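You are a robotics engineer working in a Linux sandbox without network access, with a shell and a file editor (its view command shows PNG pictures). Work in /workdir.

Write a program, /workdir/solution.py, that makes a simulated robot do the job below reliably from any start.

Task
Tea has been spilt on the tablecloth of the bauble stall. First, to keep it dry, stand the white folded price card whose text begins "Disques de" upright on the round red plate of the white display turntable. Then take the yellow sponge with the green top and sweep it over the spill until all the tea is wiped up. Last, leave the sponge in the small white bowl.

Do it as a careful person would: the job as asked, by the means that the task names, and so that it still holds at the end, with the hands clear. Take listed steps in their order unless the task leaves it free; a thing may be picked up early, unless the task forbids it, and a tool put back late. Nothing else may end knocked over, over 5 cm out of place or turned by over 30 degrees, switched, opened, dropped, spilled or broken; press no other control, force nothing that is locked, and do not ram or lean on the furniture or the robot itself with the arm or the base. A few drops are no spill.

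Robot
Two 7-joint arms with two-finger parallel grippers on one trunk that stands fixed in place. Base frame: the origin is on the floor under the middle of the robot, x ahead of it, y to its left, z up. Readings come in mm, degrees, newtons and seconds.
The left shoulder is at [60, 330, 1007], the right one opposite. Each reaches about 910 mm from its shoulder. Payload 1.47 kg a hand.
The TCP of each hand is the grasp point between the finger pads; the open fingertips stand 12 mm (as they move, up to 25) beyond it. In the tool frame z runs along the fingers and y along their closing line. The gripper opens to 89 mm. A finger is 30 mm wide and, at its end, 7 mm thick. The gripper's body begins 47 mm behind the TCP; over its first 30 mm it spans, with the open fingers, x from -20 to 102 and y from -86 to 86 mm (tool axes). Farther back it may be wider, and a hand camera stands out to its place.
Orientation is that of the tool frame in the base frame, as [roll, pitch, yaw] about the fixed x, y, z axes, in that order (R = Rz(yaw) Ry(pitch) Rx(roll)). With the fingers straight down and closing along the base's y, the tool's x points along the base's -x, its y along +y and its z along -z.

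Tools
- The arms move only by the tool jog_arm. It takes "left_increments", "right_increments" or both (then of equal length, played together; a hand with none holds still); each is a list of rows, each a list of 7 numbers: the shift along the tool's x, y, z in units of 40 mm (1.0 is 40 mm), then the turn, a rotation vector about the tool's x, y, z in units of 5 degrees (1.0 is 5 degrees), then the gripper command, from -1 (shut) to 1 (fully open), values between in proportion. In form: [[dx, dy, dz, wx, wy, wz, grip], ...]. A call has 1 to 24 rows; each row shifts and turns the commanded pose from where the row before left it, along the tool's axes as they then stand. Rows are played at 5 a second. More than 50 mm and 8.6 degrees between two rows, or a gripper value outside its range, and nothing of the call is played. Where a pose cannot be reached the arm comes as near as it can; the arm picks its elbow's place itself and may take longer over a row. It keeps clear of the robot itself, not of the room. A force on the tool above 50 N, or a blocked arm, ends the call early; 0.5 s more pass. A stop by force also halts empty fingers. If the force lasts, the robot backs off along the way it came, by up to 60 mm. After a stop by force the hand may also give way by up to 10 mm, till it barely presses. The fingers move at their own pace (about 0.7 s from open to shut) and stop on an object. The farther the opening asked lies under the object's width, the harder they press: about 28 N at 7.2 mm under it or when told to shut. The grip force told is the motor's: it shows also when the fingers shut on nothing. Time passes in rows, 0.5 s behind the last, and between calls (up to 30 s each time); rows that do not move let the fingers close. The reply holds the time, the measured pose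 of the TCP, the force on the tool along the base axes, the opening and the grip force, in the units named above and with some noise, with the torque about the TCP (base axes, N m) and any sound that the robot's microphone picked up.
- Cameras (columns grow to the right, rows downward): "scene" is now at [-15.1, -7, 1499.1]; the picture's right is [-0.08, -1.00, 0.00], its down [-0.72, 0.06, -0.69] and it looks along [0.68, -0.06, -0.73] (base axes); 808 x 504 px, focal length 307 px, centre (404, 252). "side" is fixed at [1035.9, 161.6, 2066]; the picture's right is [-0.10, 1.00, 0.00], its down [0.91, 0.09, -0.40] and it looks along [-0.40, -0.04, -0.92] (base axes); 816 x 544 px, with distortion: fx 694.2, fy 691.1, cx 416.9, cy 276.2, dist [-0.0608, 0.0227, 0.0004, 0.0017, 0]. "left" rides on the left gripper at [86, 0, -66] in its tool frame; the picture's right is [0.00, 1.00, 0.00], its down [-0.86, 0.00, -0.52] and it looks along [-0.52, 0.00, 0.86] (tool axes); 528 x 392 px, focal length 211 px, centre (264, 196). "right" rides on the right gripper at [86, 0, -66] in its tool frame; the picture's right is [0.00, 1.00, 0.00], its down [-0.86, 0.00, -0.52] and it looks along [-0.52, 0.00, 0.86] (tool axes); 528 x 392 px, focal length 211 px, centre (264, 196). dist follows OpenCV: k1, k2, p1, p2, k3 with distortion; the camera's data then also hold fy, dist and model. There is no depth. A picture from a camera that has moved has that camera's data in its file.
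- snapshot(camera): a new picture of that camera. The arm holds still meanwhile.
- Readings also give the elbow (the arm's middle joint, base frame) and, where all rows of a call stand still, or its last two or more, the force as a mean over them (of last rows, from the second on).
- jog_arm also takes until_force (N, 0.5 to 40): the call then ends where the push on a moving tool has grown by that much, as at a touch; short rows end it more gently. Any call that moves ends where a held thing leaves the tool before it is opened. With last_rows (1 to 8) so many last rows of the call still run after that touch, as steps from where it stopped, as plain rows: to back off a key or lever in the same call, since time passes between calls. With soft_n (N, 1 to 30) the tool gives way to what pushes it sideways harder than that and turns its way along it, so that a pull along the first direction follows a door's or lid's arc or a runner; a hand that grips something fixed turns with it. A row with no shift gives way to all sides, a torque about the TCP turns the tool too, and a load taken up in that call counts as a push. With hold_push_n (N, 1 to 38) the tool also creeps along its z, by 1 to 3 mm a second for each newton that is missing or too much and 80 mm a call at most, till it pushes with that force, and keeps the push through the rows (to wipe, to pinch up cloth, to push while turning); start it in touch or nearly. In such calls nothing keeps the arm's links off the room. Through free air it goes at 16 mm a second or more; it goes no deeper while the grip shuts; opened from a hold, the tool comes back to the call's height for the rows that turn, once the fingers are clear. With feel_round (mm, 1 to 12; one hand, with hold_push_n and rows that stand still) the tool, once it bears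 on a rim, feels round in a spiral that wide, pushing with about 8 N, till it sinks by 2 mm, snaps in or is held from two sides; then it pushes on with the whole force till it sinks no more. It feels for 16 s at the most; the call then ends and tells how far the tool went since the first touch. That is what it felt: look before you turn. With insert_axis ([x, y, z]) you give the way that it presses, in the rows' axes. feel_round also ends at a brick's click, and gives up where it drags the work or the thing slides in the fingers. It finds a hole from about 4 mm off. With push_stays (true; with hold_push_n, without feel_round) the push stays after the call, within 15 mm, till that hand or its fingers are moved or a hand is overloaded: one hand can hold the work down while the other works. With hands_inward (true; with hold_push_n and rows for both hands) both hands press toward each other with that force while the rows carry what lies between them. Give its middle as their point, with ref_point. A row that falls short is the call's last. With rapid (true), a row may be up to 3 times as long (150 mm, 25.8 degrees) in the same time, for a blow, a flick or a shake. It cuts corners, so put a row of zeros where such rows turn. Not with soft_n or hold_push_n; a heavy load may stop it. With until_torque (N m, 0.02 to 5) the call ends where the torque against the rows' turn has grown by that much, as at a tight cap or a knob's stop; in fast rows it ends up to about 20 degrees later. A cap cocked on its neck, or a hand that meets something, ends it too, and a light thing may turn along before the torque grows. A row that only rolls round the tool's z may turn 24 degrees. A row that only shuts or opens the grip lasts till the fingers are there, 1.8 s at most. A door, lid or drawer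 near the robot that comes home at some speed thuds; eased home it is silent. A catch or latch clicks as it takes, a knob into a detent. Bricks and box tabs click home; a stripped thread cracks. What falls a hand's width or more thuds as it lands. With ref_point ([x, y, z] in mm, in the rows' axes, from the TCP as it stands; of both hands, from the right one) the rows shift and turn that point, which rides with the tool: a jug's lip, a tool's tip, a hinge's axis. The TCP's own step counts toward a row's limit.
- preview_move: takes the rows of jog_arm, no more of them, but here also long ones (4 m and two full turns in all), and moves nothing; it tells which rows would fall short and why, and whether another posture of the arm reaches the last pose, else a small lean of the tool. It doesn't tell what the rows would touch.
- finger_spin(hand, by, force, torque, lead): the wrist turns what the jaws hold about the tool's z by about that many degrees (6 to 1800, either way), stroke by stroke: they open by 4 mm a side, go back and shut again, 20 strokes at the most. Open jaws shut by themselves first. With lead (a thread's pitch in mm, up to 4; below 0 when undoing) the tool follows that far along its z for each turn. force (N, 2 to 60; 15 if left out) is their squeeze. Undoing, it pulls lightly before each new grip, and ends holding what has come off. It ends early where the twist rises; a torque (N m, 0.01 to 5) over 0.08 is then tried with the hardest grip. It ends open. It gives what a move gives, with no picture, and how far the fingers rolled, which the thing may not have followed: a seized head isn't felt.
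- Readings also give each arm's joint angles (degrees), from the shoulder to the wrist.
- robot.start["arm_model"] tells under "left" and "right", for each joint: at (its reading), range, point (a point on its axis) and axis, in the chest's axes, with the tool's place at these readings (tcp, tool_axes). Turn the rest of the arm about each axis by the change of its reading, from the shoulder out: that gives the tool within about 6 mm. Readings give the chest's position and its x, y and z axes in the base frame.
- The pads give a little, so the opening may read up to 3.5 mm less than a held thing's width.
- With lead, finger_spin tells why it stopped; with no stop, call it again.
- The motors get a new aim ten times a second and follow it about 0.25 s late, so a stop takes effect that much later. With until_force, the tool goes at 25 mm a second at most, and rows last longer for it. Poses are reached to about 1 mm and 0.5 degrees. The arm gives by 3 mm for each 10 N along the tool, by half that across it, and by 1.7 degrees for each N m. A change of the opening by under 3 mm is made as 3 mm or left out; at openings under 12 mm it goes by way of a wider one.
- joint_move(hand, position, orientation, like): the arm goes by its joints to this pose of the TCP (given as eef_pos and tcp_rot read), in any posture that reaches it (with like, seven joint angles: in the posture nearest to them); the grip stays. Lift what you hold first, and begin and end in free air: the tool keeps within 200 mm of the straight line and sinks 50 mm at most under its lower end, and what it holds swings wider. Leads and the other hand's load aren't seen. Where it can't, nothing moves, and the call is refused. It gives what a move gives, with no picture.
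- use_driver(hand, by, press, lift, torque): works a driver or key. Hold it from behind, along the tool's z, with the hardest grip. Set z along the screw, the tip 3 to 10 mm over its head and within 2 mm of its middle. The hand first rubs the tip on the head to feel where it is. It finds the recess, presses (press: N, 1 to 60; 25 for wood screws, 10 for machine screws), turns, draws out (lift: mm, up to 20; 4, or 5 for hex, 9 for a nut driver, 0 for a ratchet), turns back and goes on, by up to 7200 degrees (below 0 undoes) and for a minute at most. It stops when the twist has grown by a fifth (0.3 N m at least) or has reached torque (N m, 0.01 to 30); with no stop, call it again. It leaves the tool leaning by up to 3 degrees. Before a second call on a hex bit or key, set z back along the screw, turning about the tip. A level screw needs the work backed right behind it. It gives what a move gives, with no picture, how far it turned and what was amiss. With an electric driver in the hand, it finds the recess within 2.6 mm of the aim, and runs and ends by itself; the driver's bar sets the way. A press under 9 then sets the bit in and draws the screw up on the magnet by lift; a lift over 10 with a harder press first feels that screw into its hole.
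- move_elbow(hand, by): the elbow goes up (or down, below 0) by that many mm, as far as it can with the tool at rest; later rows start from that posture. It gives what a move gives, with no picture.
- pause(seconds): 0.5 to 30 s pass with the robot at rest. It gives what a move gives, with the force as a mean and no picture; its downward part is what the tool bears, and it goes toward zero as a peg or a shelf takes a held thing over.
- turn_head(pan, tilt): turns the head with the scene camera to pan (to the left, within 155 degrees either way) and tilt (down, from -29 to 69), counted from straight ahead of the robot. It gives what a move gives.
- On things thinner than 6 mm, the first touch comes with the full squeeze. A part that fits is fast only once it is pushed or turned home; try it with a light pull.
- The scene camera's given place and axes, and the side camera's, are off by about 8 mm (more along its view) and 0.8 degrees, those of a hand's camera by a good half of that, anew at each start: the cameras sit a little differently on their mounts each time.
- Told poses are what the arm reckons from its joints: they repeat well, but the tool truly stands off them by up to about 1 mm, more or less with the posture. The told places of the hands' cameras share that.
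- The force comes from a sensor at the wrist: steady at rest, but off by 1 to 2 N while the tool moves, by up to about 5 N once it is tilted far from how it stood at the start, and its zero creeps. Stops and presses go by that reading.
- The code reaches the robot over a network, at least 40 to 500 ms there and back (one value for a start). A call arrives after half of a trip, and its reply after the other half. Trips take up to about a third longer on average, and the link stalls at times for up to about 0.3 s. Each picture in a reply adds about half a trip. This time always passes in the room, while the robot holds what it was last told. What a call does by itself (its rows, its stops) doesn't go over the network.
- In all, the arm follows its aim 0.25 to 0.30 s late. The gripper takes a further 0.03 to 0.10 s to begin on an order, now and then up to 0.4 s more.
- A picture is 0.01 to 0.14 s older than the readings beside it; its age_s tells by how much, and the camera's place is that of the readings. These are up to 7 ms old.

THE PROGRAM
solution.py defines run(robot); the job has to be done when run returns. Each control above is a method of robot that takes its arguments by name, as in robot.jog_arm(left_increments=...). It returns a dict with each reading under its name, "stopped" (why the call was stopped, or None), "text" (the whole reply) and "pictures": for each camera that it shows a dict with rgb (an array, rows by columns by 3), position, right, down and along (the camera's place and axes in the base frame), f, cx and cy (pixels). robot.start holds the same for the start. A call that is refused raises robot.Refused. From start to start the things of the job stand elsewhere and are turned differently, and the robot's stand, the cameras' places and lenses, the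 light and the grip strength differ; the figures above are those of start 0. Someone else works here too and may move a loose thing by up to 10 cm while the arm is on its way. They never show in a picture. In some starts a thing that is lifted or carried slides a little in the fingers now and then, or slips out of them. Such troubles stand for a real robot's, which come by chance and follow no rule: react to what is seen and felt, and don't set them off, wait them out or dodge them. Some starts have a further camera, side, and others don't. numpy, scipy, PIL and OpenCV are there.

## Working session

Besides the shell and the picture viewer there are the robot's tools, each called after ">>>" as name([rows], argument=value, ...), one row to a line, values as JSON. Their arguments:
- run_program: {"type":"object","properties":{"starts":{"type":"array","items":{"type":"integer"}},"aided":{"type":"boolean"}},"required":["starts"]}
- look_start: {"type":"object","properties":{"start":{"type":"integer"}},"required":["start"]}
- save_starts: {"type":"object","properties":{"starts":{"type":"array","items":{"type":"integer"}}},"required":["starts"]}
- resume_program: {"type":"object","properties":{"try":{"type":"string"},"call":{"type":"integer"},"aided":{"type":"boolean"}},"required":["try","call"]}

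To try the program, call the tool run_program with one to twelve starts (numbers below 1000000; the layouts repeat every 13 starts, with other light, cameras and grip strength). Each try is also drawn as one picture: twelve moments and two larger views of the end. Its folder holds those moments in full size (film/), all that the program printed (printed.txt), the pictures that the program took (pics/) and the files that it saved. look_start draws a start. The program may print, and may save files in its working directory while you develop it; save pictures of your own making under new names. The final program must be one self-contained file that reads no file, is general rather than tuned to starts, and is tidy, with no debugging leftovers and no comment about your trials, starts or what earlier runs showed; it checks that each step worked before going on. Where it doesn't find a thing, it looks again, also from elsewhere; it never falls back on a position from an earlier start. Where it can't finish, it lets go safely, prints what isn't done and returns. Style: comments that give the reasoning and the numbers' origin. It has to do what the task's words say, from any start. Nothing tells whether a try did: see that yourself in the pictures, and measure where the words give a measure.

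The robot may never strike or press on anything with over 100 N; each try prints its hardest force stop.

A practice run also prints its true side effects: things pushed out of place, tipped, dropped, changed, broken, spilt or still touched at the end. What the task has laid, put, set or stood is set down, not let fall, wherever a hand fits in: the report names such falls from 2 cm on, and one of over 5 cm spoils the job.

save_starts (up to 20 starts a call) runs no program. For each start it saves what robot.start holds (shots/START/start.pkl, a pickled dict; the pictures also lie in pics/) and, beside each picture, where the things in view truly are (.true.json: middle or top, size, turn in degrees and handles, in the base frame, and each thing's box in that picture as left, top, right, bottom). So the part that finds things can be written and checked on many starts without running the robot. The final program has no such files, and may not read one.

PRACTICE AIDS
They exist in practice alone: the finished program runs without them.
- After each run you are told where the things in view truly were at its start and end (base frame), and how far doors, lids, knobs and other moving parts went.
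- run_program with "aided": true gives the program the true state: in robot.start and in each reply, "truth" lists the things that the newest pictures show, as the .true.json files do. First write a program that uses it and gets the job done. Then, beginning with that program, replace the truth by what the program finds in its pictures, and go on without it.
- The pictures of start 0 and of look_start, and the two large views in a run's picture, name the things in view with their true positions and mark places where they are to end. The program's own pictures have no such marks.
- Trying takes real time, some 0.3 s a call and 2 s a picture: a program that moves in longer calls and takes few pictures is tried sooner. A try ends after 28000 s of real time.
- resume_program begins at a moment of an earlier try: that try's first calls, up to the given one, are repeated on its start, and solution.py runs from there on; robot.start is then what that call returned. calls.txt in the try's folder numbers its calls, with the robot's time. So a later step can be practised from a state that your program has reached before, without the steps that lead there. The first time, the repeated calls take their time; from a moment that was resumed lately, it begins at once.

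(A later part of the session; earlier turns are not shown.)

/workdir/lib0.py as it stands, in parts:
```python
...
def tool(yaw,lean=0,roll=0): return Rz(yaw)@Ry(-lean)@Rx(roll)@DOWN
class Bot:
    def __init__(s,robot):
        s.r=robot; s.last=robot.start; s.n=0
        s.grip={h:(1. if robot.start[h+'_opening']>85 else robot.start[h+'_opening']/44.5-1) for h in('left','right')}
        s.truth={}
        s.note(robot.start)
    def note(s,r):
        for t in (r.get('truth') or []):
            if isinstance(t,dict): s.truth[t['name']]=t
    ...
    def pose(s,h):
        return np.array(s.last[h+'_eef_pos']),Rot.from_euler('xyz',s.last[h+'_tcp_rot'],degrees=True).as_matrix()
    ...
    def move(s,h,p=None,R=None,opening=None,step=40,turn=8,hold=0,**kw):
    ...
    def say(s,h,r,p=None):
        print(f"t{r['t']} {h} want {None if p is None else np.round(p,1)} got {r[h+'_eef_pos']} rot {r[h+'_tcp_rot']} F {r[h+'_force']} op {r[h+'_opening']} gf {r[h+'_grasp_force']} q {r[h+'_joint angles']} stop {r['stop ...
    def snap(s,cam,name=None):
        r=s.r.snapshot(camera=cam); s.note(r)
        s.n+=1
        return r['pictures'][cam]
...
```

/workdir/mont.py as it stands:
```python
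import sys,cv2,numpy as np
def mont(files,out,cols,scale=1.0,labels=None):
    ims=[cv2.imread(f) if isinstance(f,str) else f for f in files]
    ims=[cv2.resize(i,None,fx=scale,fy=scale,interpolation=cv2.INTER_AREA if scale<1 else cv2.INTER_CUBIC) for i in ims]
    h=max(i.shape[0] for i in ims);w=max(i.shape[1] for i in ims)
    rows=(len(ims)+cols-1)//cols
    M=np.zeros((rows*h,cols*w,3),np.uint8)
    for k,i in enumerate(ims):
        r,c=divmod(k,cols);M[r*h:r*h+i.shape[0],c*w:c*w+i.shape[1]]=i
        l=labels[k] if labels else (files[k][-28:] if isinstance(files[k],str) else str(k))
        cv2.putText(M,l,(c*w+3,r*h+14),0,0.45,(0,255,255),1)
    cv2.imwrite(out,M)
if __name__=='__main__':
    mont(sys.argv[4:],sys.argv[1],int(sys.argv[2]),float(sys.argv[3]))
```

```bash
cd /workdir; cat > showlog.py <<'E'
import pickle,sys,cv2
from mont import mont
ims=[];lab=[]
tags=sys.argv[3].split(',')
for f in sys.argv[4:]:
    for i,e in enumerate(pickle.load(open(f+'/log.pkl','rb'))):
        if e['tag'] in tags: ims.append(e['pic']['rgb'][...,::-1].copy()); lab.append(f"{f[-11:]} {i} {e['tag']} {e['hand']}")
mont(ims,'view/m1.png',int(sys.argv[1]),float(sys.argv[2]),lab)
E
python3 showlog.py 4 0.8 cardat,held,after runs/004_start7 runs/004_start9 runs/004_start0; grep -A1 "GRIP 9.5" runs/004_start7/printed.txt | cut -c1-200
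```

```text
GRIP 9.549999999999997 16.0 27.4
t36.4 right want [ 587. -256.  837.] got [586.8, -256.3, 836.9] rot [179.9, 0.1, 72.8] F [0.1, 0.1, 0.0] op 15.6 gf 27.8 q [54.7, 31.9, -52.2, 111.0, 31.6, 52.5, -86.1] stop None pics []
```

View /workdir/view/m1.png

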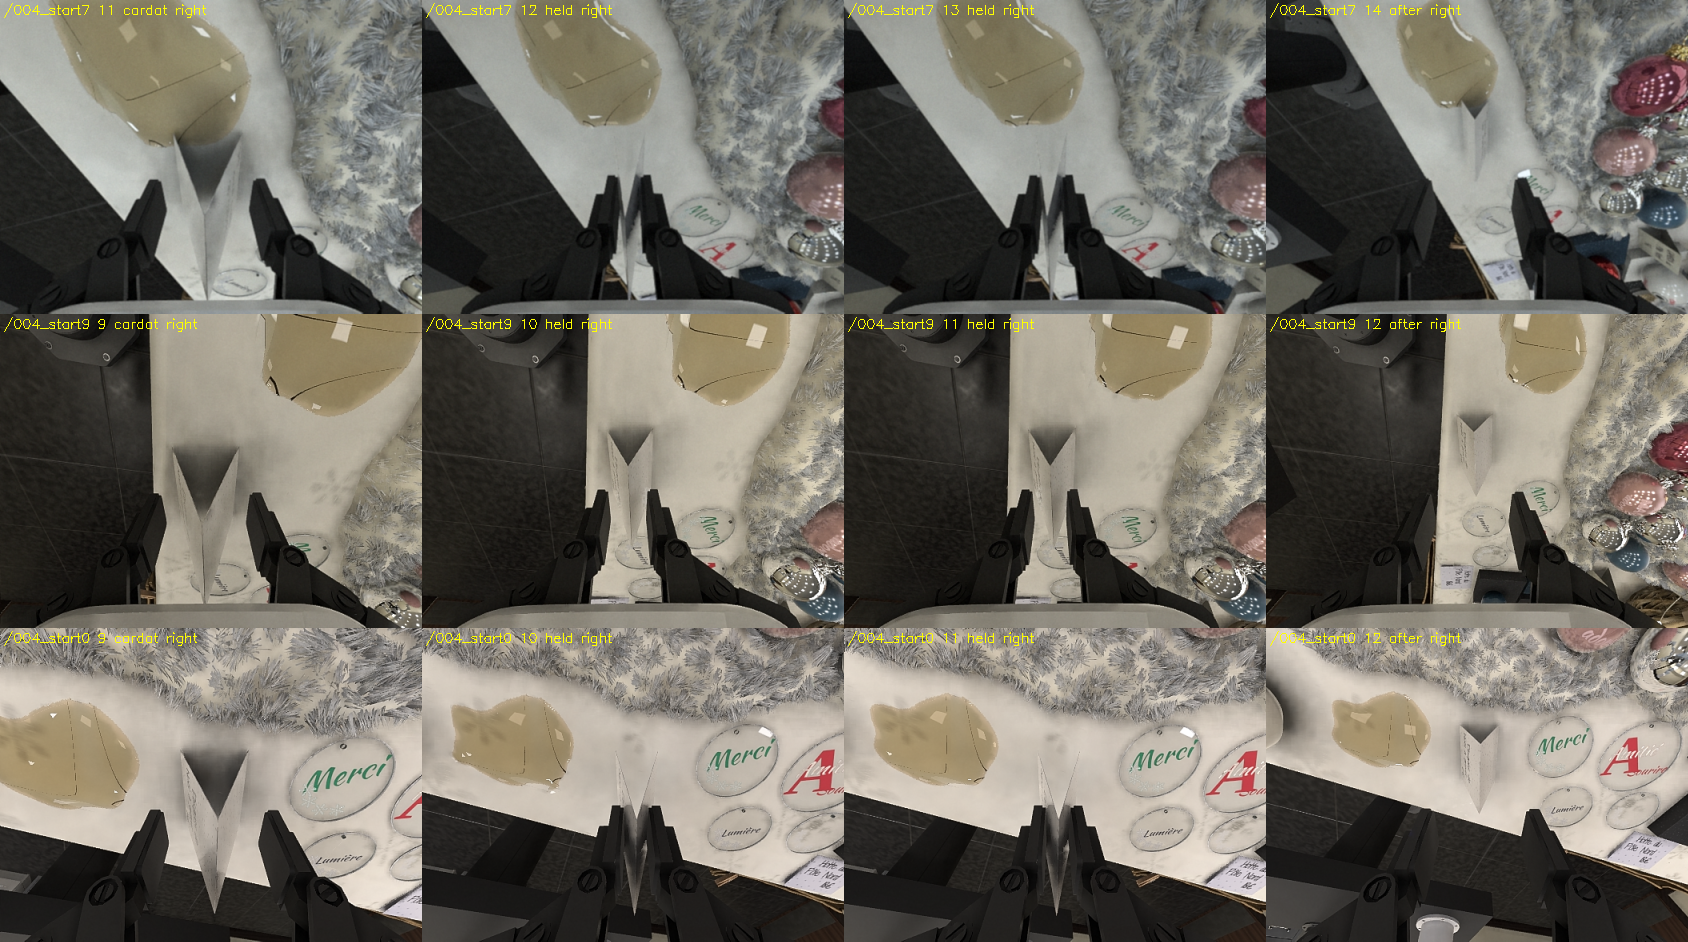

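```bash
cd /workdir; sed -i 's/^        print(f"t{r/        print(file=LOG,*[f"t{r/; s/pics {list(r.get(.pictures.,{}))}")/"],flush=True)/; s/^class Bot:/LOG=open("moves.txt","w")\nclass Bot:/' lib0.py; grep -n "LOG" lib0.py; cat > exp.py <<'E'
def run(robot):
    b=Bot(robot); log=[]
    def shot(h,tag):
        p=b.snap(h); log.append(dict(tag=tag,hand=h,pic=p,pose=b.pose(h),opening=b.last[h+'_opening'],truth=dict(b.truth)))
        return p
    card=lambda: b.truth['christmas disc price card']
    C=np.array(card()['centre'])
    k=[600,516,461,524,522,617,464,554,558,527,565,-1,511].index(int(C[0])) if int(C[1])!=-246 else 11
    cmd,lean,tipdepth={1:(19,0,35),3:(17,0,35),5:(15,0,35),8:(17,25,35),10:(17,0,40),11:(17,-25,35),12:(19,0,40)}[k]
    print('cmd',cmd,'lean',lean,'tip',tipdepth)
    try:
        b.move('left',[540,300,1010],tool(15)); shot('left','survey')
        b.move('right',[540,-200,1010],tool(-10)); shot('right','survey')
        b.move('right',[520,-20,1010],tool(0)); shot('right','survey')
        B=b.truth['weighing bowl']['centre']
        b.move('right',[480,-330,1010],tool(-35)); shot('right','survey')
        b.move('left',[min(B[0],640),B[1],930],tool(30)); shot('left','bowl')
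        P=b.truth['turntable']['top']
        b.move('left',[P[0],P[1],930],tool(70)); shot('left','plate')
        for cyc in range(3):
            for i in range(3):
                c=card(); C=np.array(c['centre']); yaw=(c['yaw']+200)%180-200
                R=tool(yaw,lean)
                tip=np.array([C[0],C[1],824-tipdepth])
                G=tip-23.6*R[:,2]+[0,0,15*abs(np.sin(np.radians(lean)))]
                if cyc==0: b.move('right',G+[0,0,110],R,opening=89); shot('right','card930')
                b.move('right',G+[0,0,53],R,opening=70); shot('right','card865')
                if np.linalg.norm(C-card()['centre'])<3: break
                print('MOVED')
            b.move('right',G,R,step=15,opening=60)
            b.move('right',opening=30,hold=1)
            r=b.move('right',opening=cmd,hold=3); s=f"GRIP {r['right_opening']} {r['right_grasp_force']} {'L' if r['stopped'] else ''}"
            r=b.move('right',hold=2); s+=f" | {r['right_opening']} {r['right_grasp_force']} {'L' if r['stopped'] else ''}"
            r=b.move('right',G+[0,0,30],R,step=15); s+=f" | up {r['right_opening']} {r['right_grasp_force']} {'L' if r['stopped'] else ''}"
            for i in range(2):
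                if r['stopped']: break
                r=b.move('right',G+[20,60,30],tool(yaw-30,lean),step=15)
                if r['stopped']: break
                r=b.move('right',G+[0,0,30],R,step=15)
            shot('right','held'); c=card(); s+=f" | end {r['right_opening']} {r['right_grasp_force']} {'SLIP' if r['stopped'] else ''} dz {c['centre'][2]-787-(b.pose('right')[0][2]-G[2]):.1f} tilt {c['tilt']}"
            if not r['stopped']:
                b.move('right',G+[0,0,6],R,step=15)
                r=b.move('right',G-[0,0,6],R,step=2,until_force=2); s+=f" down {b.pose('right')[0][2]-G[2]:.1f} {r['right_force'][2]}"
            b.move('right',opening=55,hold=2)
            b.move('right',b.pose('right')[0]+[0,0,70],step=25); shot('right','after'); print(s,card()['tilt'],card()['size'])
            if card()['tilt']>10: break
    finally:
        pickle.dump(log,open('log.pkl','wb'))
E
cat lib0.py exp.py > solution.py; python3 -c "import ast;ast.parse(open('solution.py').read())"
```

```text
8:LOG=open("moves.txt","w")
41:        print(file=LOG,*[f"t{r['t']} {h} want {None if p is None else np.round(p,1)} got {r[h+'_eef_pos']} rot {r[h+'_tcp_rot']} F {r[h+'_force']} op {r[h+'_opening']} gf {r[h+'_grasp_force']} q {r[h+'_joint angles']} stop {r['stopped']} "],flush=True)
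```

>>> run_program(starts=[1,3,5,8,10,11,12], aided=true)

```text
start 1: the program ran to its end; ended at 87 s after 58 calls; force stops 0; side effects: sponge was laid on the spill, not wiped over it; picture: runs/005_start1/film.png
truly, at the start (base frame, mm): christmas disc price card middle [516.0, -231.0, 787.0], turned -59.0 degrees; turntable top [638.0, 385.0, 796.0], turned 72.0 degrees; sponge middle [710.0, 200.0, 766.0]; weighing bowl middle [560.0, 200.0, 774.0], turned -90.0 degrees; acrylic disc middle [567.0, -353.0, 751.0], turned -60.0 degrees; acrylic disc middle [644.0, -287.0, 751.0], turned -52.0 degrees; bauble middle [741.0, -47.0, 814.0], turned -27.0 degrees; wooden peg middle [463.0, -413.0, 746.0], turned -90.0 degrees; bauble middle [753.0, -223.0, 790.0], turned -33.0 degrees; bauble cap middle [757.0, -15.0, 823.0], turned -27.0 degrees; bauble cap middle [773.0, -193.0, 797.0], turned -33.0 degrees; bauble middle [770.0, -153.0, 787.0], turned -32.0 degrees; bauble cap middle [788.0, -123.0, 794.0], turned -32.0 degrees; turntable plate middle [638.0, 385.0, 792.0], turned to 0.0 degrees (shut 0.0, open 360.0); bauble middle [754.0, -303.0, 789.0], turned -36.0 degrees; bauble cap middle [776.0, -273.0, 795.0], turned -36.0 degrees
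truly, at the end (base frame, mm): christmas disc price card middle [527.0, -202.0, 787.0], turned -76.0 degrees; turntable top [638.0, 385.0, 796.0], turned 72.0 degrees; sponge middle [710.0, 200.0, 766.0]; weighing bowl middle [560.0, 200.0, 774.0], turned -90.0 degrees; turntable plate middle [638.0, 385.0, 792.0], turned to 0.0 degrees (shut 0.0, open 360.0); display turntable middle [638.0, 385.0, 768.0], turned 72.0 degrees; turntable switch middle [714.0, 353.0, 767.0], slid to 0.0 (shut 0.0, open 14.0); acrylic disc middle [644.0, -287.0, 751.0], turned -52.0 degrees; acrylic disc middle [567.0, -353.0, 751.0], turned -60.0 degrees; bauble middle [753.0, -223.0, 790.0], turned -33.0 degrees; bauble cap middle [773.0, -193.0, 797.0], turned -33.0 degrees; wooden peg middle [463.0, -413.0, 746.0], turned -90.0 degrees; bauble middle [770.0, -153.0, 787.0], turned -32.0 degrees; bauble middle [754.0, -303.0, 789.0], turned -36.0 degrees; acrylic disc middle [669.0, -391.0, 751.0], turned -62.0 degrees; bauble middle [741.0, -47.0, 814.0], turned -27.0 degrees
truly, parts that move: turntable plate turns from 0 (shut) to 360 (open) degrees: 0 at the start, 0 to 0 on the way, 0 at the end; turntable switch slides from 0 (shut) to 14 (open) mm: 0 at the start, 0 to 0 on the way, 0 at the end
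cmd 19 lean 0 tip 35
GRIP 19.8 2.6  | 19.8 2.5  | up 19.8 2.3  | end 18.9 0.0 SLIP dz -28.4 tilt 5 0 [74.0, 51.0, 74.0]
GRIP 19.8 2.4  | 19.8 2.1  | up 19.8 1.9  | end 18.9 0.0 SLIP dz -29.9 tilt 0 0 [74.0, 51.0, 74.0]
GRIP 19.8 2.3  | 19.8 2.7  | up 19.8 2.5  | end 19.8 2.6  dz 0.5 tilt 0 down -0.4 0.3 0 [74.0, 51.0, 74.0]

start 3: the program ran to its end; ended at 88 s after 67 calls; force stops 0; side effects: sponge was laid on the spill, not wiped over it; picture: runs/005_start3/film.png
truly, at the start (base frame, mm): christmas disc price card middle [524.0, -343.0, 787.0], turned -47.0 degrees; turntable top [588.0, 273.0, 796.0], turned 117.0 degrees; sponge middle [615.0, -33.0, 766.0]; weighing bowl middle [655.0, 100.0, 774.0], turned -96.0 degrees; turntable plate middle [588.0, 273.0, 792.0], turned to 0.0 degrees (shut 0.0, open 360.0); acrylic disc middle [567.0, -453.0, 751.0], turned -60.0 degrees; acrylic disc middle [644.0, -387.0, 751.0], turned -52.0 degrees; display turntable middle [588.0, 273.0, 768.0], turned 117.0 degrees; wooden peg middle [463.0, -513.0, 746.0], turned -90.0 degrees; bauble middle [753.0, -323.0, 790.0], turned -33.0 degrees; bauble middle [741.0, -147.0, 814.0], turned -27.0 degrees; bauble cap middle [773.0, -293.0, 797.0], turned -33.0 degrees; bauble middle [770.0, -253.0, 787.0], turned -32.0 degrees; bauble middle [754.0, -403.0, 789.0], turned -36.0 degrees; bauble cap middle [776.0, -373.0, 795.0], turned -36.0 degrees; acrylic disc middle [669.0, -491.0, 751.0], turned -62.0 degrees
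truly, at the end (base frame, mm): christmas disc price card middle [550.0, -296.0, 787.0], turned -45.0 degrees; turntable top [588.0, 273.0, 796.0], turned 117.0 degrees; sponge middle [615.0, -33.0, 766.0]; weighing bowl middle [655.0, 100.0, 774.0], turned -96.0 degrees; turntable plate middle [588.0, 273.0, 792.0], turned to 0.0 degrees (shut 0.0, open 360.0); display turntable middle [588.0, 273.0, 768.0], turned 117.0 degrees; turntable switch middle [664.0, 304.0, 767.0], slid to 0.0 (shut 0.0, open 14.0); acrylic disc middle [644.0, -387.0, 751.0], turned -52.0 degrees; acrylic disc middle [567.0, -453.0, 751.0], turned -60.0 degrees; bauble middle [753.0, -323.0, 790.0], turned -33.0 degrees; bauble cap middle [773.0, -293.0, 797.0], turned -33.0 degrees; bauble middle [770.0, -253.0, 787.0], turned -32.0 degrees; bauble middle [754.0, -403.0, 789.0], turned -36.0 degrees; bauble middle [741.0, -147.0, 814.0], turned -27.0 degrees; bauble cap middle [776.0, -373.0, 795.0], turned -36.0 degrees; bauble cap middle [788.0, -223.0, 794.0], turned -32.0 degrees
truly, parts that move: turntable plate turns from 0 (shut) to 360 (open) degrees: 0 at the start, 0 to 0 on the way, 0 at the end; turntable switch slides from 0 (shut) to 14 (open) mm: 0 at the start, 0 to 0 on the way, 0 at the end
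cmd 17 lean 0 tip 35
MOVED
GRIP 18.7 6.3  | 18.7 4.8  | up 18.7 4.8  | end 18.7 4.7  dz 0.8 tilt 0 down -1.2 -0.1 0 [74.0, 51.0, 74.0]
GRIP 18.7 4.0  | 18.7 4.4  | up 18.7 4.2  | end 7.5 0.1 SLIP dz -29.8 tilt 0 0 [74.0, 51.0, 74.0]
GRIP 18.7 5.1  | 18.7 5.2  | up 18.7 5.9  | end 18.7 6.1  dz 0.8 tilt 0 down -1.0 -0.1 0 [74.0, 51.0, 74.0]

start 5: the program ran to its end; ended at 112 s after 69 calls; force stops 0; side effects: sponge was laid on the spill, not wiped over it; picture: runs/005_start5/film.png
truly, at the start (base frame, mm): christmas disc price card middle [617.0, -298.0, 787.0], turned -56.0 degrees; turntable top [561.0, 309.0, 796.0], turned 44.0 degrees; sponge middle [594.0, -43.0, 766.0]; weighing bowl middle [580.0, 106.0, 774.0], turned -8.0 degrees; turntable plate middle [561.0, 309.0, 792.0], turned to 0.0 degrees (shut 0.0, open 360.0); display turntable middle [561.0, 309.0, 768.0], turned 44.0 degrees; turntable switch middle [613.0, 245.0, 767.0], slid to 0.0 (shut 0.0, open 14.0); small yarn tree middle [945.0, 361.0, 998.0], turned -90.0 degrees; bauble cap middle [764.0, 1.0, 795.0], turned -25.0 degrees; bauble middle [741.0, -147.0, 814.0], turned -27.0 degrees; wooden sledge middle [928.0, 371.0, 820.0], turned -34.0 degrees; bauble cap middle [757.0, -115.0, 823.0], turned -27.0 degrees; acrylic disc middle [644.0, -387.0, 751.0], turned -52.0 degrees; acrylic disc middle [567.0, -453.0, 751.0], turned -60.0 degrees; bauble middle [749.0, -30.0, 786.0], turned -25.0 degrees; wooden peg middle [463.0, -513.0, 746.0], turned -90.0 degrees
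truly, at the end (base frame, mm): christmas disc price card middle [557.0, -222.0, 787.0], turned -50.0 degrees; turntable top [561.0, 309.0, 796.0], turned 44.0 degrees; sponge middle [594.0, -43.0, 766.0]; weighing bowl middle [580.0, 106.0, 774.0], turned -8.0 degrees; turntable plate middle [561.0, 309.0, 792.0], turned to 0.0 degrees (shut 0.0, open 360.0); display turntable middle [561.0, 309.0, 768.0], turned 44.0 degrees; turntable switch middle [613.0, 245.0, 767.0], slid to 0.0 (shut 0.0, open 14.0); bauble middle [741.0, -147.0, 814.0], turned -27.0 degrees; acrylic disc middle [644.0, -387.0, 751.0], turned -52.0 degrees; bauble cap middle [757.0, -115.0, 823.0], turned -27.0 degrees; bauble middle [770.0, -253.0, 787.0], turned -32.0 degrees; bauble middle [753.0, -323.0, 790.0], turned -33.0 degrees; bauble cap middle [773.0, -293.0, 797.0], turned -33.0 degrees; bauble cap middle [788.0, -223.0, 794.0], turned -32.0 degrees; acrylic disc middle [567.0, -453.0, 751.0], turned -60.0 degrees; bauble cap middle [776.0, -373.0, 795.0], turned -36.0 degrees
truly, parts that move: turntable plate turns from 0 (shut) to 360 (open) degrees: 0 at the start, 0 to 0 on the way, 0 at the end; turntable switch slides from 0 (shut) to 14 (open) mm: 0 at the start, 0 to 0 on the way, 0 at the end
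cmd 15 lean 0 tip 35
MOVED
GRIP 17.7 7.1  | 17.7 7.4  | up 17.7 7.2  | end 17.3 6.6  dz 0.6 tilt 1 down -0.7 -0.2 0 [74.0, 51.0, 74.0]
GRIP 17.7 6.5  | 17.7 6.6  | up 17.7 7.0  | end 17.7 6.8  dz 0.6 tilt 0 down -0.9 -0.1 0 [74.0, 51.0, 74.0]
GRIP 17.7 6.4  | 17.7 6.1  | up 17.7 6.6  | end 17.7 6.4  dz 0.6 tilt 0 down -1.0 0.3 0 [74.0, 51.0, 74.0]

start 8: the program ran to its end; ended at 80 s after 65 calls; force stops 0; side effects: sponge was laid on the spill, not wiped over it; picture: runs/005_start8/film.png
truly, at the start (base frame, mm): christmas disc price card middle [558.0, -283.0, 787.0], turned 97.0 degrees; turntable top [633.0, 445.0, 796.0], turned -21.0 degrees; sponge middle [704.0, 25.0, 766.0]; weighing bowl middle [610.0, 150.0, 774.0], turned -90.0 degrees; turntable switch middle [598.0, 371.0, 767.0], slid to 0.0 (shut 0.0, open 14.0); acrylic disc middle [617.0, -403.0, 751.0], turned -60.0 degrees; wooden peg middle [513.0, -463.0, 746.0], turned -90.0 degrees; acrylic disc middle [694.0, -337.0, 751.0], turned -52.0 degrees; turntable plate middle [633.0, 445.0, 792.0], turned to 0.0 degrees (shut 0.0, open 360.0); bauble middle [791.0, -97.0, 814.0], turned -27.0 degrees; display turntable middle [633.0, 445.0, 768.0], turned -21.0 degrees
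truly, at the end (base frame, mm): christmas disc price card middle [561.0, -285.0, 787.0], turned 95.0 degrees; turntable top [633.0, 445.0, 796.0], turned -21.0 degrees; sponge middle [704.0, 25.0, 766.0]; weighing bowl middle [610.0, 150.0, 774.0], turned -90.0 degrees; turntable plate middle [633.0, 445.0, 792.0], turned to 0.0 degrees (shut 0.0, open 360.0); display turntable middle [633.0, 445.0, 768.0], turned -21.0 degrees; turntable switch middle [598.0, 371.0, 767.0], slid to 0.0 (shut 0.0, open 14.0); acrylic disc middle [617.0, -403.0, 751.0], turned -60.0 degrees; acrylic disc middle [694.0, -337.0, 751.0], turned -52.0 degrees; wooden peg middle [513.0, -463.0, 746.0], turned -90.0 degrees; bauble middle [803.0, -273.0, 790.0], turned -33.0 degrees; acrylic disc middle [719.0, -441.0, 751.0], turned -62.0 degrees; bauble middle [804.0, -353.0, 789.0], turned -36.0 degrees; bauble cap middle [823.0, -243.0, 797.0], turned -33.0 degrees; acrylic disc middle [650.0, -506.0, 751.0], turned -70.0 degrees; bauble cap middle [826.0, -323.0, 795.0], turned -36.0 degrees
truly, parts that move: turntable switch slides from 0 (shut) to 14 (open) mm: 0 at the start, 0 to 0 on the way, 0 at the end; turntable plate turns from 0 (shut) to 360 (open) degrees: 0 at the start, 0 to 0 on the way, 0 at the end; cash box key turns from 0 (shut) to 90 (open) degrees: 0 at the start, 0 to 0 on the way, 0 at the end
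cmd 17 lean 25 tip 35
GRIP 18.4 4.8  | 18.4 4.6  | up 18.4 4.2  | end 18.4 4.2  dz 0.3 tilt 0 down -0.6 0.4 0 [74.0, 51.0, 74.0]
GRIP 18.4 5.2  | 18.4 4.0  | up 18.4 4.6  | end 18.4 4.6  dz 0.4 tilt 0 down -0.0 0.2 0 [74.0, 51.0, 74.0]
GRIP 18.9 4.3  | 18.9 3.6  | up 18.9 4.5  | end 18.9 4.2  dz 0.1 tilt 0 down -0.5 0.3 0 [74.0, 51.0, 74.0]

start 10: the program ran to its end; ended at 82 s after 65 calls; force stops 0; side effects: sponge was laid on the spill, not wiped over it; picture: runs/005_start10/film.png
truly, at the start (base frame, mm): christmas disc price card middle [565.0, -303.0, 787.0], turned -56.0 degrees; turntable top [576.0, 336.0, 796.0], turned -29.0 degrees; sponge middle [578.0, -7.0, 766.0]; weighing bowl middle [523.0, 154.0, 774.0], turned 77.0 degrees; turntable plate middle [576.0, 336.0, 792.0], turned to 0.0 degrees (shut 0.0, open 360.0); display turntable middle [576.0, 336.0, 768.0], turned -29.0 degrees; turntable switch middle [531.0, 268.0, 767.0], slid to 0.0 (shut 0.0, open 14.0); bauble middle [741.0, -97.0, 814.0], turned -27.0 degrees; bauble cap middle [757.0, -65.0, 823.0], turned -27.0 degrees; acrylic disc middle [644.0, -337.0, 751.0], turned -52.0 degrees; acrylic disc middle [567.0, -403.0, 751.0], turned -60.0 degrees; bauble middle [770.0, -203.0, 787.0], turned -32.0 degrees; bauble cap middle [764.0, 51.0, 795.0], turned -25.0 degrees; bauble middle [753.0, -273.0, 790.0], turned -33.0 degrees; small yarn tree middle [945.0, 411.0, 998.0], turned -90.0 degrees; bauble cap middle [773.0, -243.0, 797.0], turned -33.0 degrees
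truly, at the end (base frame, mm): christmas disc price card middle [566.0, -303.0, 787.0], turned -56.0 degrees; turntable top [576.0, 336.0, 796.0], turned -29.0 degrees; sponge middle [578.0, -7.0, 766.0]; weighing bowl middle [523.0, 154.0, 774.0], turned 77.0 degrees; turntable plate middle [576.0, 336.0, 792.0], turned to 0.0 degrees (shut 0.0, open 360.0); acrylic disc middle [644.0, -337.0, 751.0], turned -52.0 degrees; display turntable middle [576.0, 336.0, 768.0], turned -29.0 degrees; acrylic disc middle [567.0, -403.0, 751.0], turned -60.0 degrees; turntable switch middle [531.0, 268.0, 767.0], slid to 0.0 (shut 0.0, open 14.0); bauble middle [753.0, -273.0, 790.0], turned -33.0 degrees; bauble middle [754.0, -353.0, 789.0], turned -36.0 degrees; acrylic disc middle [669.0, -441.0, 751.0], turned -62.0 degrees; bauble cap middle [776.0, -323.0, 795.0], turned -36.0 degrees; bauble cap middle [773.0, -243.0, 797.0], turned -33.0 degrees; wooden peg middle [463.0, -463.0, 746.0], turned -90.0 degrees; acrylic disc middle [600.0, -506.0, 751.0], turned -70.0 degrees
truly, parts that move: turntable plate turns from 0 (shut) to 360 (open) degrees: 0 at the start, 0 to 0 on the way, 0 at the end; turntable switch slides from 0 (shut) to 14 (open) mm: 0 at the start, 0 to 0 on the way, 0 at the end
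cmd 17 lean 0 tip 40
GRIP 19.2 8.7  | 19.2 9.0  | up 19.2 9.5  | end 19.2 8.2  dz -0.3 tilt 0 down 0.3 -0.1 0 [74.0, 51.0, 74.0]
GRIP 19.6 9.5  | 19.6 9.4  | up 19.6 9.2  | end 19.6 9.6  dz 1.0 tilt 0 down -1.0 0.0 0 [74.0, 51.0, 74.0]
GRIP 19.6 9.8  | 19.6 8.8  | up 19.6 9.4  | end 19.6 9.5  dz 1.1 tilt 0 down -1.2 -0.1 0 [74.0, 51.0, 74.0]

start 11: the program ran to its end; ended at 84 s after 66 calls; force stops 0; side effects: sponge was laid on the spill, not wiped over it; picture: runs/005_start11/film.png
truly, at the start (base frame, mm): christmas disc price card middle [558.0, -246.0, 787.0], turned 161.0 degrees; turntable top [619.0, 379.0, 796.0], turned 158.0 degrees; sponge middle [531.0, -2.0, 766.0]; weighing bowl middle [640.0, 167.0, 774.0], turned 57.0 degrees; turntable plate middle [619.0, 379.0, 792.0], turned to 0.0 degrees (shut 0.0, open 360.0); display turntable middle [619.0, 379.0, 768.0], turned 158.0 degrees; acrylic disc middle [567.0, -403.0, 751.0], turned -60.0 degrees; acrylic disc middle [644.0, -337.0, 751.0], turned -52.0 degrees; wooden peg middle [463.0, -463.0, 746.0], turned -90.0 degrees; bauble middle [741.0, -97.0, 814.0], turned -27.0 degrees; bauble cap middle [757.0, -65.0, 823.0], turned -27.0 degrees; bauble middle [753.0, -273.0, 790.0], turned -33.0 degrees; bauble cap middle [773.0, -243.0, 797.0], turned -33.0 degrees; bauble middle [770.0, -203.0, 787.0], turned -32.0 degrees; bauble cap middle [764.0, 51.0, 795.0], turned -25.0 degrees
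truly, at the end (base frame, mm): christmas disc price card middle [574.0, -159.0, 787.0], turned 145.0 degrees; turntable top [619.0, 379.0, 796.0], turned 158.0 degrees; sponge middle [531.0, -2.0, 766.0]; weighing bowl middle [640.0, 167.0, 774.0], turned 57.0 degrees; turntable plate middle [619.0, 379.0, 792.0], turned to 0.0 degrees (shut 0.0, open 360.0); display turntable middle [619.0, 379.0, 768.0], turned 158.0 degrees; bauble middle [741.0, -97.0, 814.0], turned -27.0 degrees; bauble cap middle [757.0, -65.0, 823.0], turned -27.0 degrees; bauble middle [770.0, -203.0, 787.0], turned -32.0 degrees; acrylic disc middle [644.0, -337.0, 751.0], turned -52.0 degrees; bauble cap middle [788.0, -173.0, 794.0], turned -32.0 degrees; bauble cap middle [773.0, -243.0, 797.0], turned -33.0 degrees; bauble middle [753.0, -273.0, 790.0], turned -33.0 degrees; bauble middle [749.0, 20.0, 786.0], turned -25.0 degrees; acrylic disc middle [567.0, -403.0, 751.0], turned -60.0 degrees; bauble cap middle [764.0, 51.0, 795.0], turned -25.0 degrees
truly, parts that move: turntable plate turns from 0 (shut) to 360 (open) degrees: 0 at the start, 0 to 0 on the way, 0 at the end
cmd 17 lean -25 tip 35
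MOVED
GRIP 18.8 2.9  | 18.8 3.7  | up 18.8 3.9  | end 16.8 0.1 SLIP dz -23.2 tilt 29 0 [74.0, 51.0, 74.0]
GRIP 16.8 0.0  | 16.8 0.2  | up 16.8 0.0  | end 16.8 0.0  dz -56.4 tilt 0 down 24.0 0.3 0 [74.0, 51.0, 74.0]
GRIP 16.8 0.1  | 16.8 0.1  | up 16.8 0.1  | end 16.8 0.0  dz -47.2 tilt 0 down 23.6 0.2 0 [74.0, 51.0, 74.0]

start 12: the program ran to its end; ended at 90 s after 63 calls; force stops 0; side effects: sponge was laid on the spill, not wiped over it; picture: runs/005_start12/film.png
truly, at the start (base frame, mm): christmas disc price card middle [511.0, -295.0, 787.0], turned 92.0 degrees; turntable top [565.0, 547.0, 796.0], turned -152.0 degrees; sponge middle [500.0, 33.0, 766.0]; weighing bowl middle [485.0, 305.0, 774.0], turned 176.0 degrees; bauble middle [691.0, -97.0, 814.0], turned -27.0 degrees; bauble cap middle [707.0, -65.0, 823.0], turned -27.0 degrees; turntable plate middle [565.0, 547.0, 792.0], turned to 0.0 degrees (shut 0.0, open 360.0); bauble middle [699.0, 20.0, 786.0], turned -25.0 degrees; display turntable middle [565.0, 547.0, 768.0], turned -152.0 degrees; bauble cap middle [714.0, 51.0, 795.0], turned -25.0 degrees; bauble cap middle [738.0, -173.0, 794.0], turned -32.0 degrees; bauble middle [720.0, -203.0, 787.0], turned -32.0 degrees; bauble cap middle [723.0, -243.0, 797.0], turned -33.0 degrees; bauble middle [703.0, -273.0, 790.0], turned -33.0 degrees; bauble middle [792.0, -95.0, 801.0], turned -32.0 degrees; acrylic disc middle [594.0, -337.0, 751.0], turned -52.0 degrees
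truly, at the end (base frame, mm): christmas disc price card middle [515.0, -310.0, 787.0], turned 86.0 degrees; turntable top [565.0, 547.0, 796.0], turned -152.0 degrees; sponge middle [500.0, 33.0, 766.0]; weighing bowl middle [485.0, 305.0, 774.0], turned 176.0 degrees; turntable plate middle [565.0, 547.0, 792.0], turned to 0.0 degrees (shut 0.0, open 360.0); display turntable middle [565.0, 547.0, 768.0], turned -152.0 degrees; acrylic disc middle [517.0, -403.0, 751.0], turned -60.0 degrees; acrylic disc middle [594.0, -337.0, 751.0], turned -52.0 degrees; acrylic disc middle [619.0, -441.0, 751.0], turned -62.0 degrees; bauble middle [704.0, -353.0, 789.0], turned -36.0 degrees; bauble middle [703.0, -273.0, 790.0], turned -33.0 degrees; wooden peg middle [413.0, -463.0, 746.0], turned -90.0 degrees; bauble cap middle [726.0, -323.0, 795.0], turned -36.0 degrees; acrylic disc middle [550.0, -506.0, 751.0], turned -70.0 degrees; bauble cap middle [723.0, -243.0, 797.0], turned -33.0 degrees; bauble cap middle [761.0, -334.0, 831.0], turned -41.0 degrees
truly, parts that move: turntable plate turns from 0 (shut) to 360 (open) degrees: 0 at the start, 0 to 0 on the way, 0 at the end; cash box key turns from 0 (shut) to 90 (open) degrees: 0 at the start, 0 to 0 on the way, 0 at the end
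cmd 19 lean 0 tip 40
GRIP 20.9 5.4  | 20.9 4.6  | up 20.9 5.5  | end 20.9 5.3  dz 0.4 tilt 0 down 8.1 2.7 0 [74.0, 51.0, 74.0]
GRIP 20.9 5.0  | 20.9 5.0  | up 20.9 4.3  | end 20.9 4.8  dz 1.3 tilt 0 down -1.0 0.0 0 [74.0, 51.0, 74.0]
GRIP 20.9 4.0  | 20.9 4.5  | up 20.9 3.7  | end 18.4 0.1 SLIP dz -29.3 tilt 0 0 [74.0, 51.0, 74.0]
```

```bash
cd /workdir; for s in 1 3 11 12; do echo "== $s"; grep -B2 -A1 "left the tool" runs/005_start$s/moves.txt | sed -E 's/rot \[[^]]*\]//; s/q \[[^]]*\]//; s/; the commanded.*//; s/want \[[^]]*\]//' ; done; python3 showlog.py 4 0.8 held,after runs/005_start11 runs/005_start12
```

```text
== 1
t28.0 right  got [515.2, -230.8, 813.5]  F [0.1, -0.1, 0.2] op 19.8 gf 2.5  stop None 
t29.3 right  got [516.5, -230.7, 842.5]  F [0.0, -0.1, 0.0] op 19.8 gf 2.3  stop None 
t31.2 right  got [528.1, -196.2, 843.0]  F [-0.1, 0.1, 0.1] op 18.9 gf 0.0  stop stopped in row 4 (right hand): the held thing left the tool
t33.8 right  got [528.4, -196.9, 842.5]  F [0.0, -0.1, 0.1] op 54.7 gf 0.0  stop None 
--
t50.8 right  got [521.0, -208.3, 842.2]  F [0.1, -0.1, 0.1] op 19.8 gf 2.3  stop None 
t52.8 right  got [541.9, -149.8, 842.9]  F [-0.2, -0.3, 0.2] op 19.8 gf 1.8  stop None 
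t55.0 right  got [521.8, -208.9, 842.5]  F [0.2, -0.2, 0.5] op 18.9 gf 0.0  stop stopped in row 5 (right hand): the held thing left the tool
t57.6 right  got [521.7, -208.8, 842.5]  F [-0.1, -0.2, 0.1] op 54.7 gf 0.0  stop None 
== 3
t56.4 right  got [546.9, -296.1, 842.7]  F [0.2, 0.0, -0.1] op 18.7 gf 4.5  stop None 
t58.2 right  got [567.3, -236.4, 842.5]  F [0.2, -0.3, -0.1] op 18.7 gf 4.7  stop None 
t60.2 right  got [546.6, -295.9, 842.4]  F [0.0, -0.1, -0.2] op 7.5 gf 0.1  stop stopped in row 5 (right hand): the held thing left the tool
t62.4 right  got [546.5, -295.7, 842.3]  F [-0.3, -0.3, 0.2] op 54.9 gf 0.1  stop None 
== 11
t33.6 right  got [577.7, -124.6, 846.6]  F [0.3, 0.4, -0.4] op 18.8 gf 3.3  stop None 
t35.3 right  got [556.5, -184.4, 845.8]  F [0.2, 0.4, -0.4] op 18.8 gf 3.9  stop None 
t36.9 right  got [575.5, -128.4, 846.9]  F [0.2, 0.1, -0.4] op 16.8 gf 0.1  stop stopped in row 5 (right hand): the held thing left the tool
t38.7 right  got [575.5, -128.2, 846.9]  F [0.2, 0.3, -0.4] op 54.9 gf 0.0  stop None 
== 12
t81.6 right  got [511.7, -321.9, 838.1]  F [-0.1, 0.2, 0.1] op 20.9 gf 4.4  stop None 
t83.5 right  got [532.3, -262.1, 836.6]  F [-0.7, 0.0, 0.4] op 20.9 gf 4.2  stop None 
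t85.6 right  got [511.4, -321.8, 836.9]  F [-0.1, 0.1, -0.2] op 18.4 gf 0.1  stop stopped in row 5 (right hand): the held thing left the tool
t88.0 right  got [511.5, -321.7, 836.9]  F [-0.1, 0.1, -0.1] op 54.4 gf 0.0  stop None 
```

View /workdir/view/m1.png

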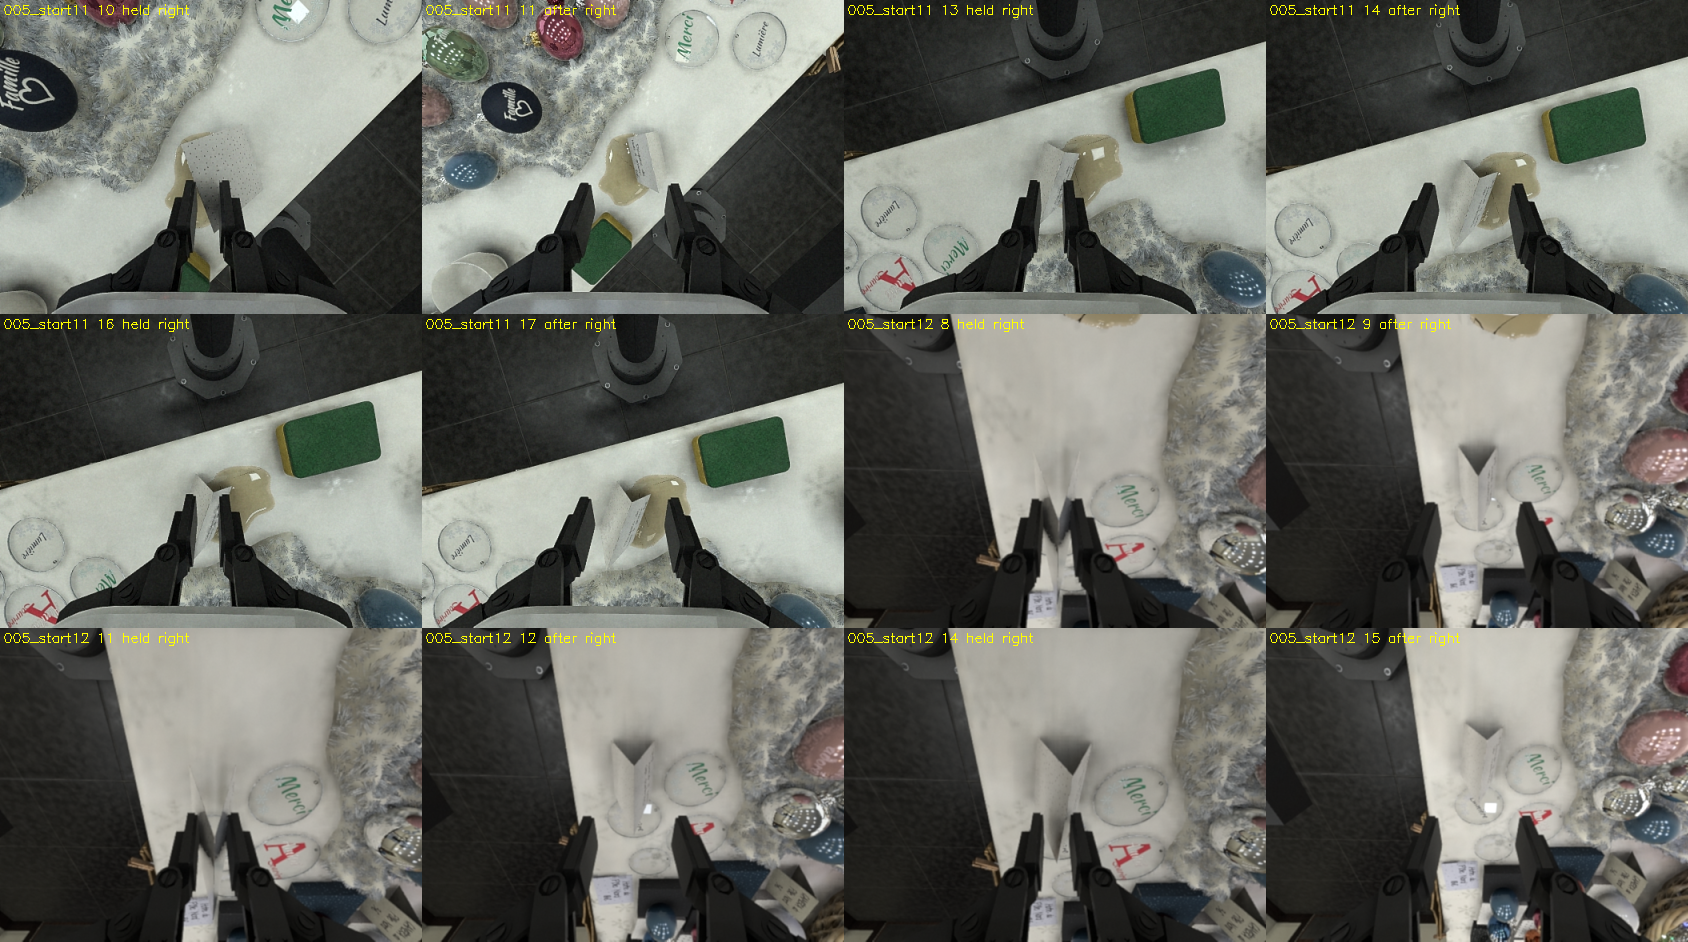

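```bash
cd /workdir; sed -n 22,32p runs/005_start11/moves.txt | cut -c1-260; cat > exp.py <<'E'
def run(robot):
    b=Bot(robot)
    card=lambda: b.truth['christmas disc price card']
    b.move('right',[540,-200,1010],tool(-10)); b.snap('right')
    C0=np.array(card()['centre']); yaw0=(card()['yaw']+220)%180-220
    for cyc in range(6):
        cmd=[14.5,18.5][cyc%2]
        for i in range(3):
            c=card(); C=np.array(c['centre']); yaw=(c['yaw']+220)%180-220
            R=tool(yaw); G=np.array([C[0],C[1],812.6])
            b.move('right',G+[0,0,53],R,opening=70); b.snap('right')
            if np.linalg.norm(C-card()['centre'])<3: break
        b.move('right',G,R,step=15,opening=60)
        b.move('right',opening=30,hold=1)
        r=b.move('right',opening=cmd,hold=3); s=f"{r['right_opening']} {r['right_grasp_force']}{'L' if r['stopped'] else ''} |"
        r=b.move('right',G+[0,0,30],R,step=15)
        for i in range(6):
            if r['stopped']: break
            r=b.move('right',[C0[0]+20*(i%2),C0[1]-20+60*(i%2),842.6],tool(yaw0+20*(i%2)),step=[15,5][cyc//2%2])
            c=card(); d=b.pose('right')[1].T@(np.array(c['centre'])-b.pose('right')[0])
            s+=f" {r['right_grasp_force']}({d[0]:.0f},{d[2]:.0f},{c['tilt']})"
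        if not r['stopped']:
            p=b.pose('right')[0]
            b.move('right',p-[0,0,18],step=15)
            r=b.move('right',p-[0,0,36],step=2,until_force=2)
        else: s+=' SLIP '+r['stopped'][11:17]
        b.move('right',opening=55,hold=2)
        b.move('right',b.pose('right')[0]+[0,0,70],step=25); b.snap('right'); print(s,card()['tilt'])
        if card()['tilt']>10: break
E
cat lib0.py exp.py > solution.py
```

```text
t46.5 right want [ 580.3 -168.6  816.7] got [578.4, -163.9, 873.1] rot [-179.8, -25.0, 164.2] F [-0.3, -0.3, 0.1] op 59.9 gf 0.0 q [52.6, 86.5, -105.2, 71.8, 89.1, 130.5, 175.1] stop None 
t48.0 right want [ 578.4 -163.9  873.1] got [578.4, -163.8, 873.1] rot [-179.8, -25.0, 164.2] F [-0.3, -0.3, 0.1] op 30.0 gf 0.2 q [52.6, 86.5, -105.2, 71.8, 89.1, 130.5, 175.1] stop None 
t49.6 right want [ 578.4 -163.8  873.1] got [578.4, -163.8, 873.2] rot [-179.8, -25.0, 164.2] F [-0.3, -0.3, 0.2] op 16.8 gf 0.0 q [52.6, 86.5, -105.2, 71.8, 89.1, 130.5, 175.1] stop None 
t50.9 right want [ 578.4 -163.8  873.2] got [578.4, -163.8, 873.1] rot [-179.8, -25.0, 164.2] F [-0.2, -0.3, 0.1] op 16.8 gf 0.2 q [52.6, 86.5, -105.2, 71.8, 89.1, 130.5, 175.1] stop None 
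t51.8 right want [ 580.3 -168.6  846.7] got [578.4, -163.8, 873.1] rot [-179.8, -25.0, 164.2] F [-0.2, -0.3, 0.1] op 16.8 gf 0.0 q [52.6, 86.5, -105.2, 71.8, 89.1, 130.5, 175.1] stop None 
t52.6 right want [ 600.3 -108.6  846.7] got [578.4, -163.8, 873.1] rot [-179.8, -25.0, 164.2] F [-0.2, -0.4, 0.2] op 16.8 gf 0.0 q [52.6, 86.5, -105.2, 71.8, 89.1, 130.5, 175.1] stop None 
t53.5 right want [ 580.3 -168.6  846.7] got [578.4, -163.8, 873.2] rot [-179.8, -25.0, 164.2] F [-0.2, -0.3, 0.2] op 16.8 gf 0.1 q [52.6, 86.5, -105.2, 71.8, 89.1, 130.5, 175.1] stop None 
t54.3 right want [ 600.3 -108.6  846.7] got [578.4, -163.8, 873.2] rot [-179.8, -25.0, 164.2] F [-0.2, -0.3, 0.1] op 16.8 gf 0.1 q [52.6, 86.5, -105.2, 71.8, 89.1, 130.5, 175.1] stop None 
t55.2 right want [ 580.3 -168.6  846.7] got [578.4, -163.8, 873.1] rot [-179.8, -25.0, 164.2] F [-0.3, -0.3, 0.1] op 16.8 gf 0.0 q [52.6, 86.5, -105.2, 71.8, 89.1, 130.5, 175.1] stop None 
t56.2 right want [ 580.3 -168.6  822.7] got [578.6, -163.7, 872.1] rot [-179.9, -25.1, 164.3] F [-0.1, -0.3, 0.1] op 16.8 gf 0.0 q [52.6, 86.5, -105.1, 71.9, 89.1, 130.4, 175.1] stop None 
t60.9 right want [ 580.3 -168.6  810.7] got [561.8, -149.3, 840.7] rot [-179.2, -25.5, 163.4] F [-0.2, -0.5, 0.3] op 16.8 gf 0.1 q [58.0, 87.7, -101.1, 77.7, 87.4, 126.7, 175.3] stop stopped in row 20 (right hand): the force on the tool changed by as much as w
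```

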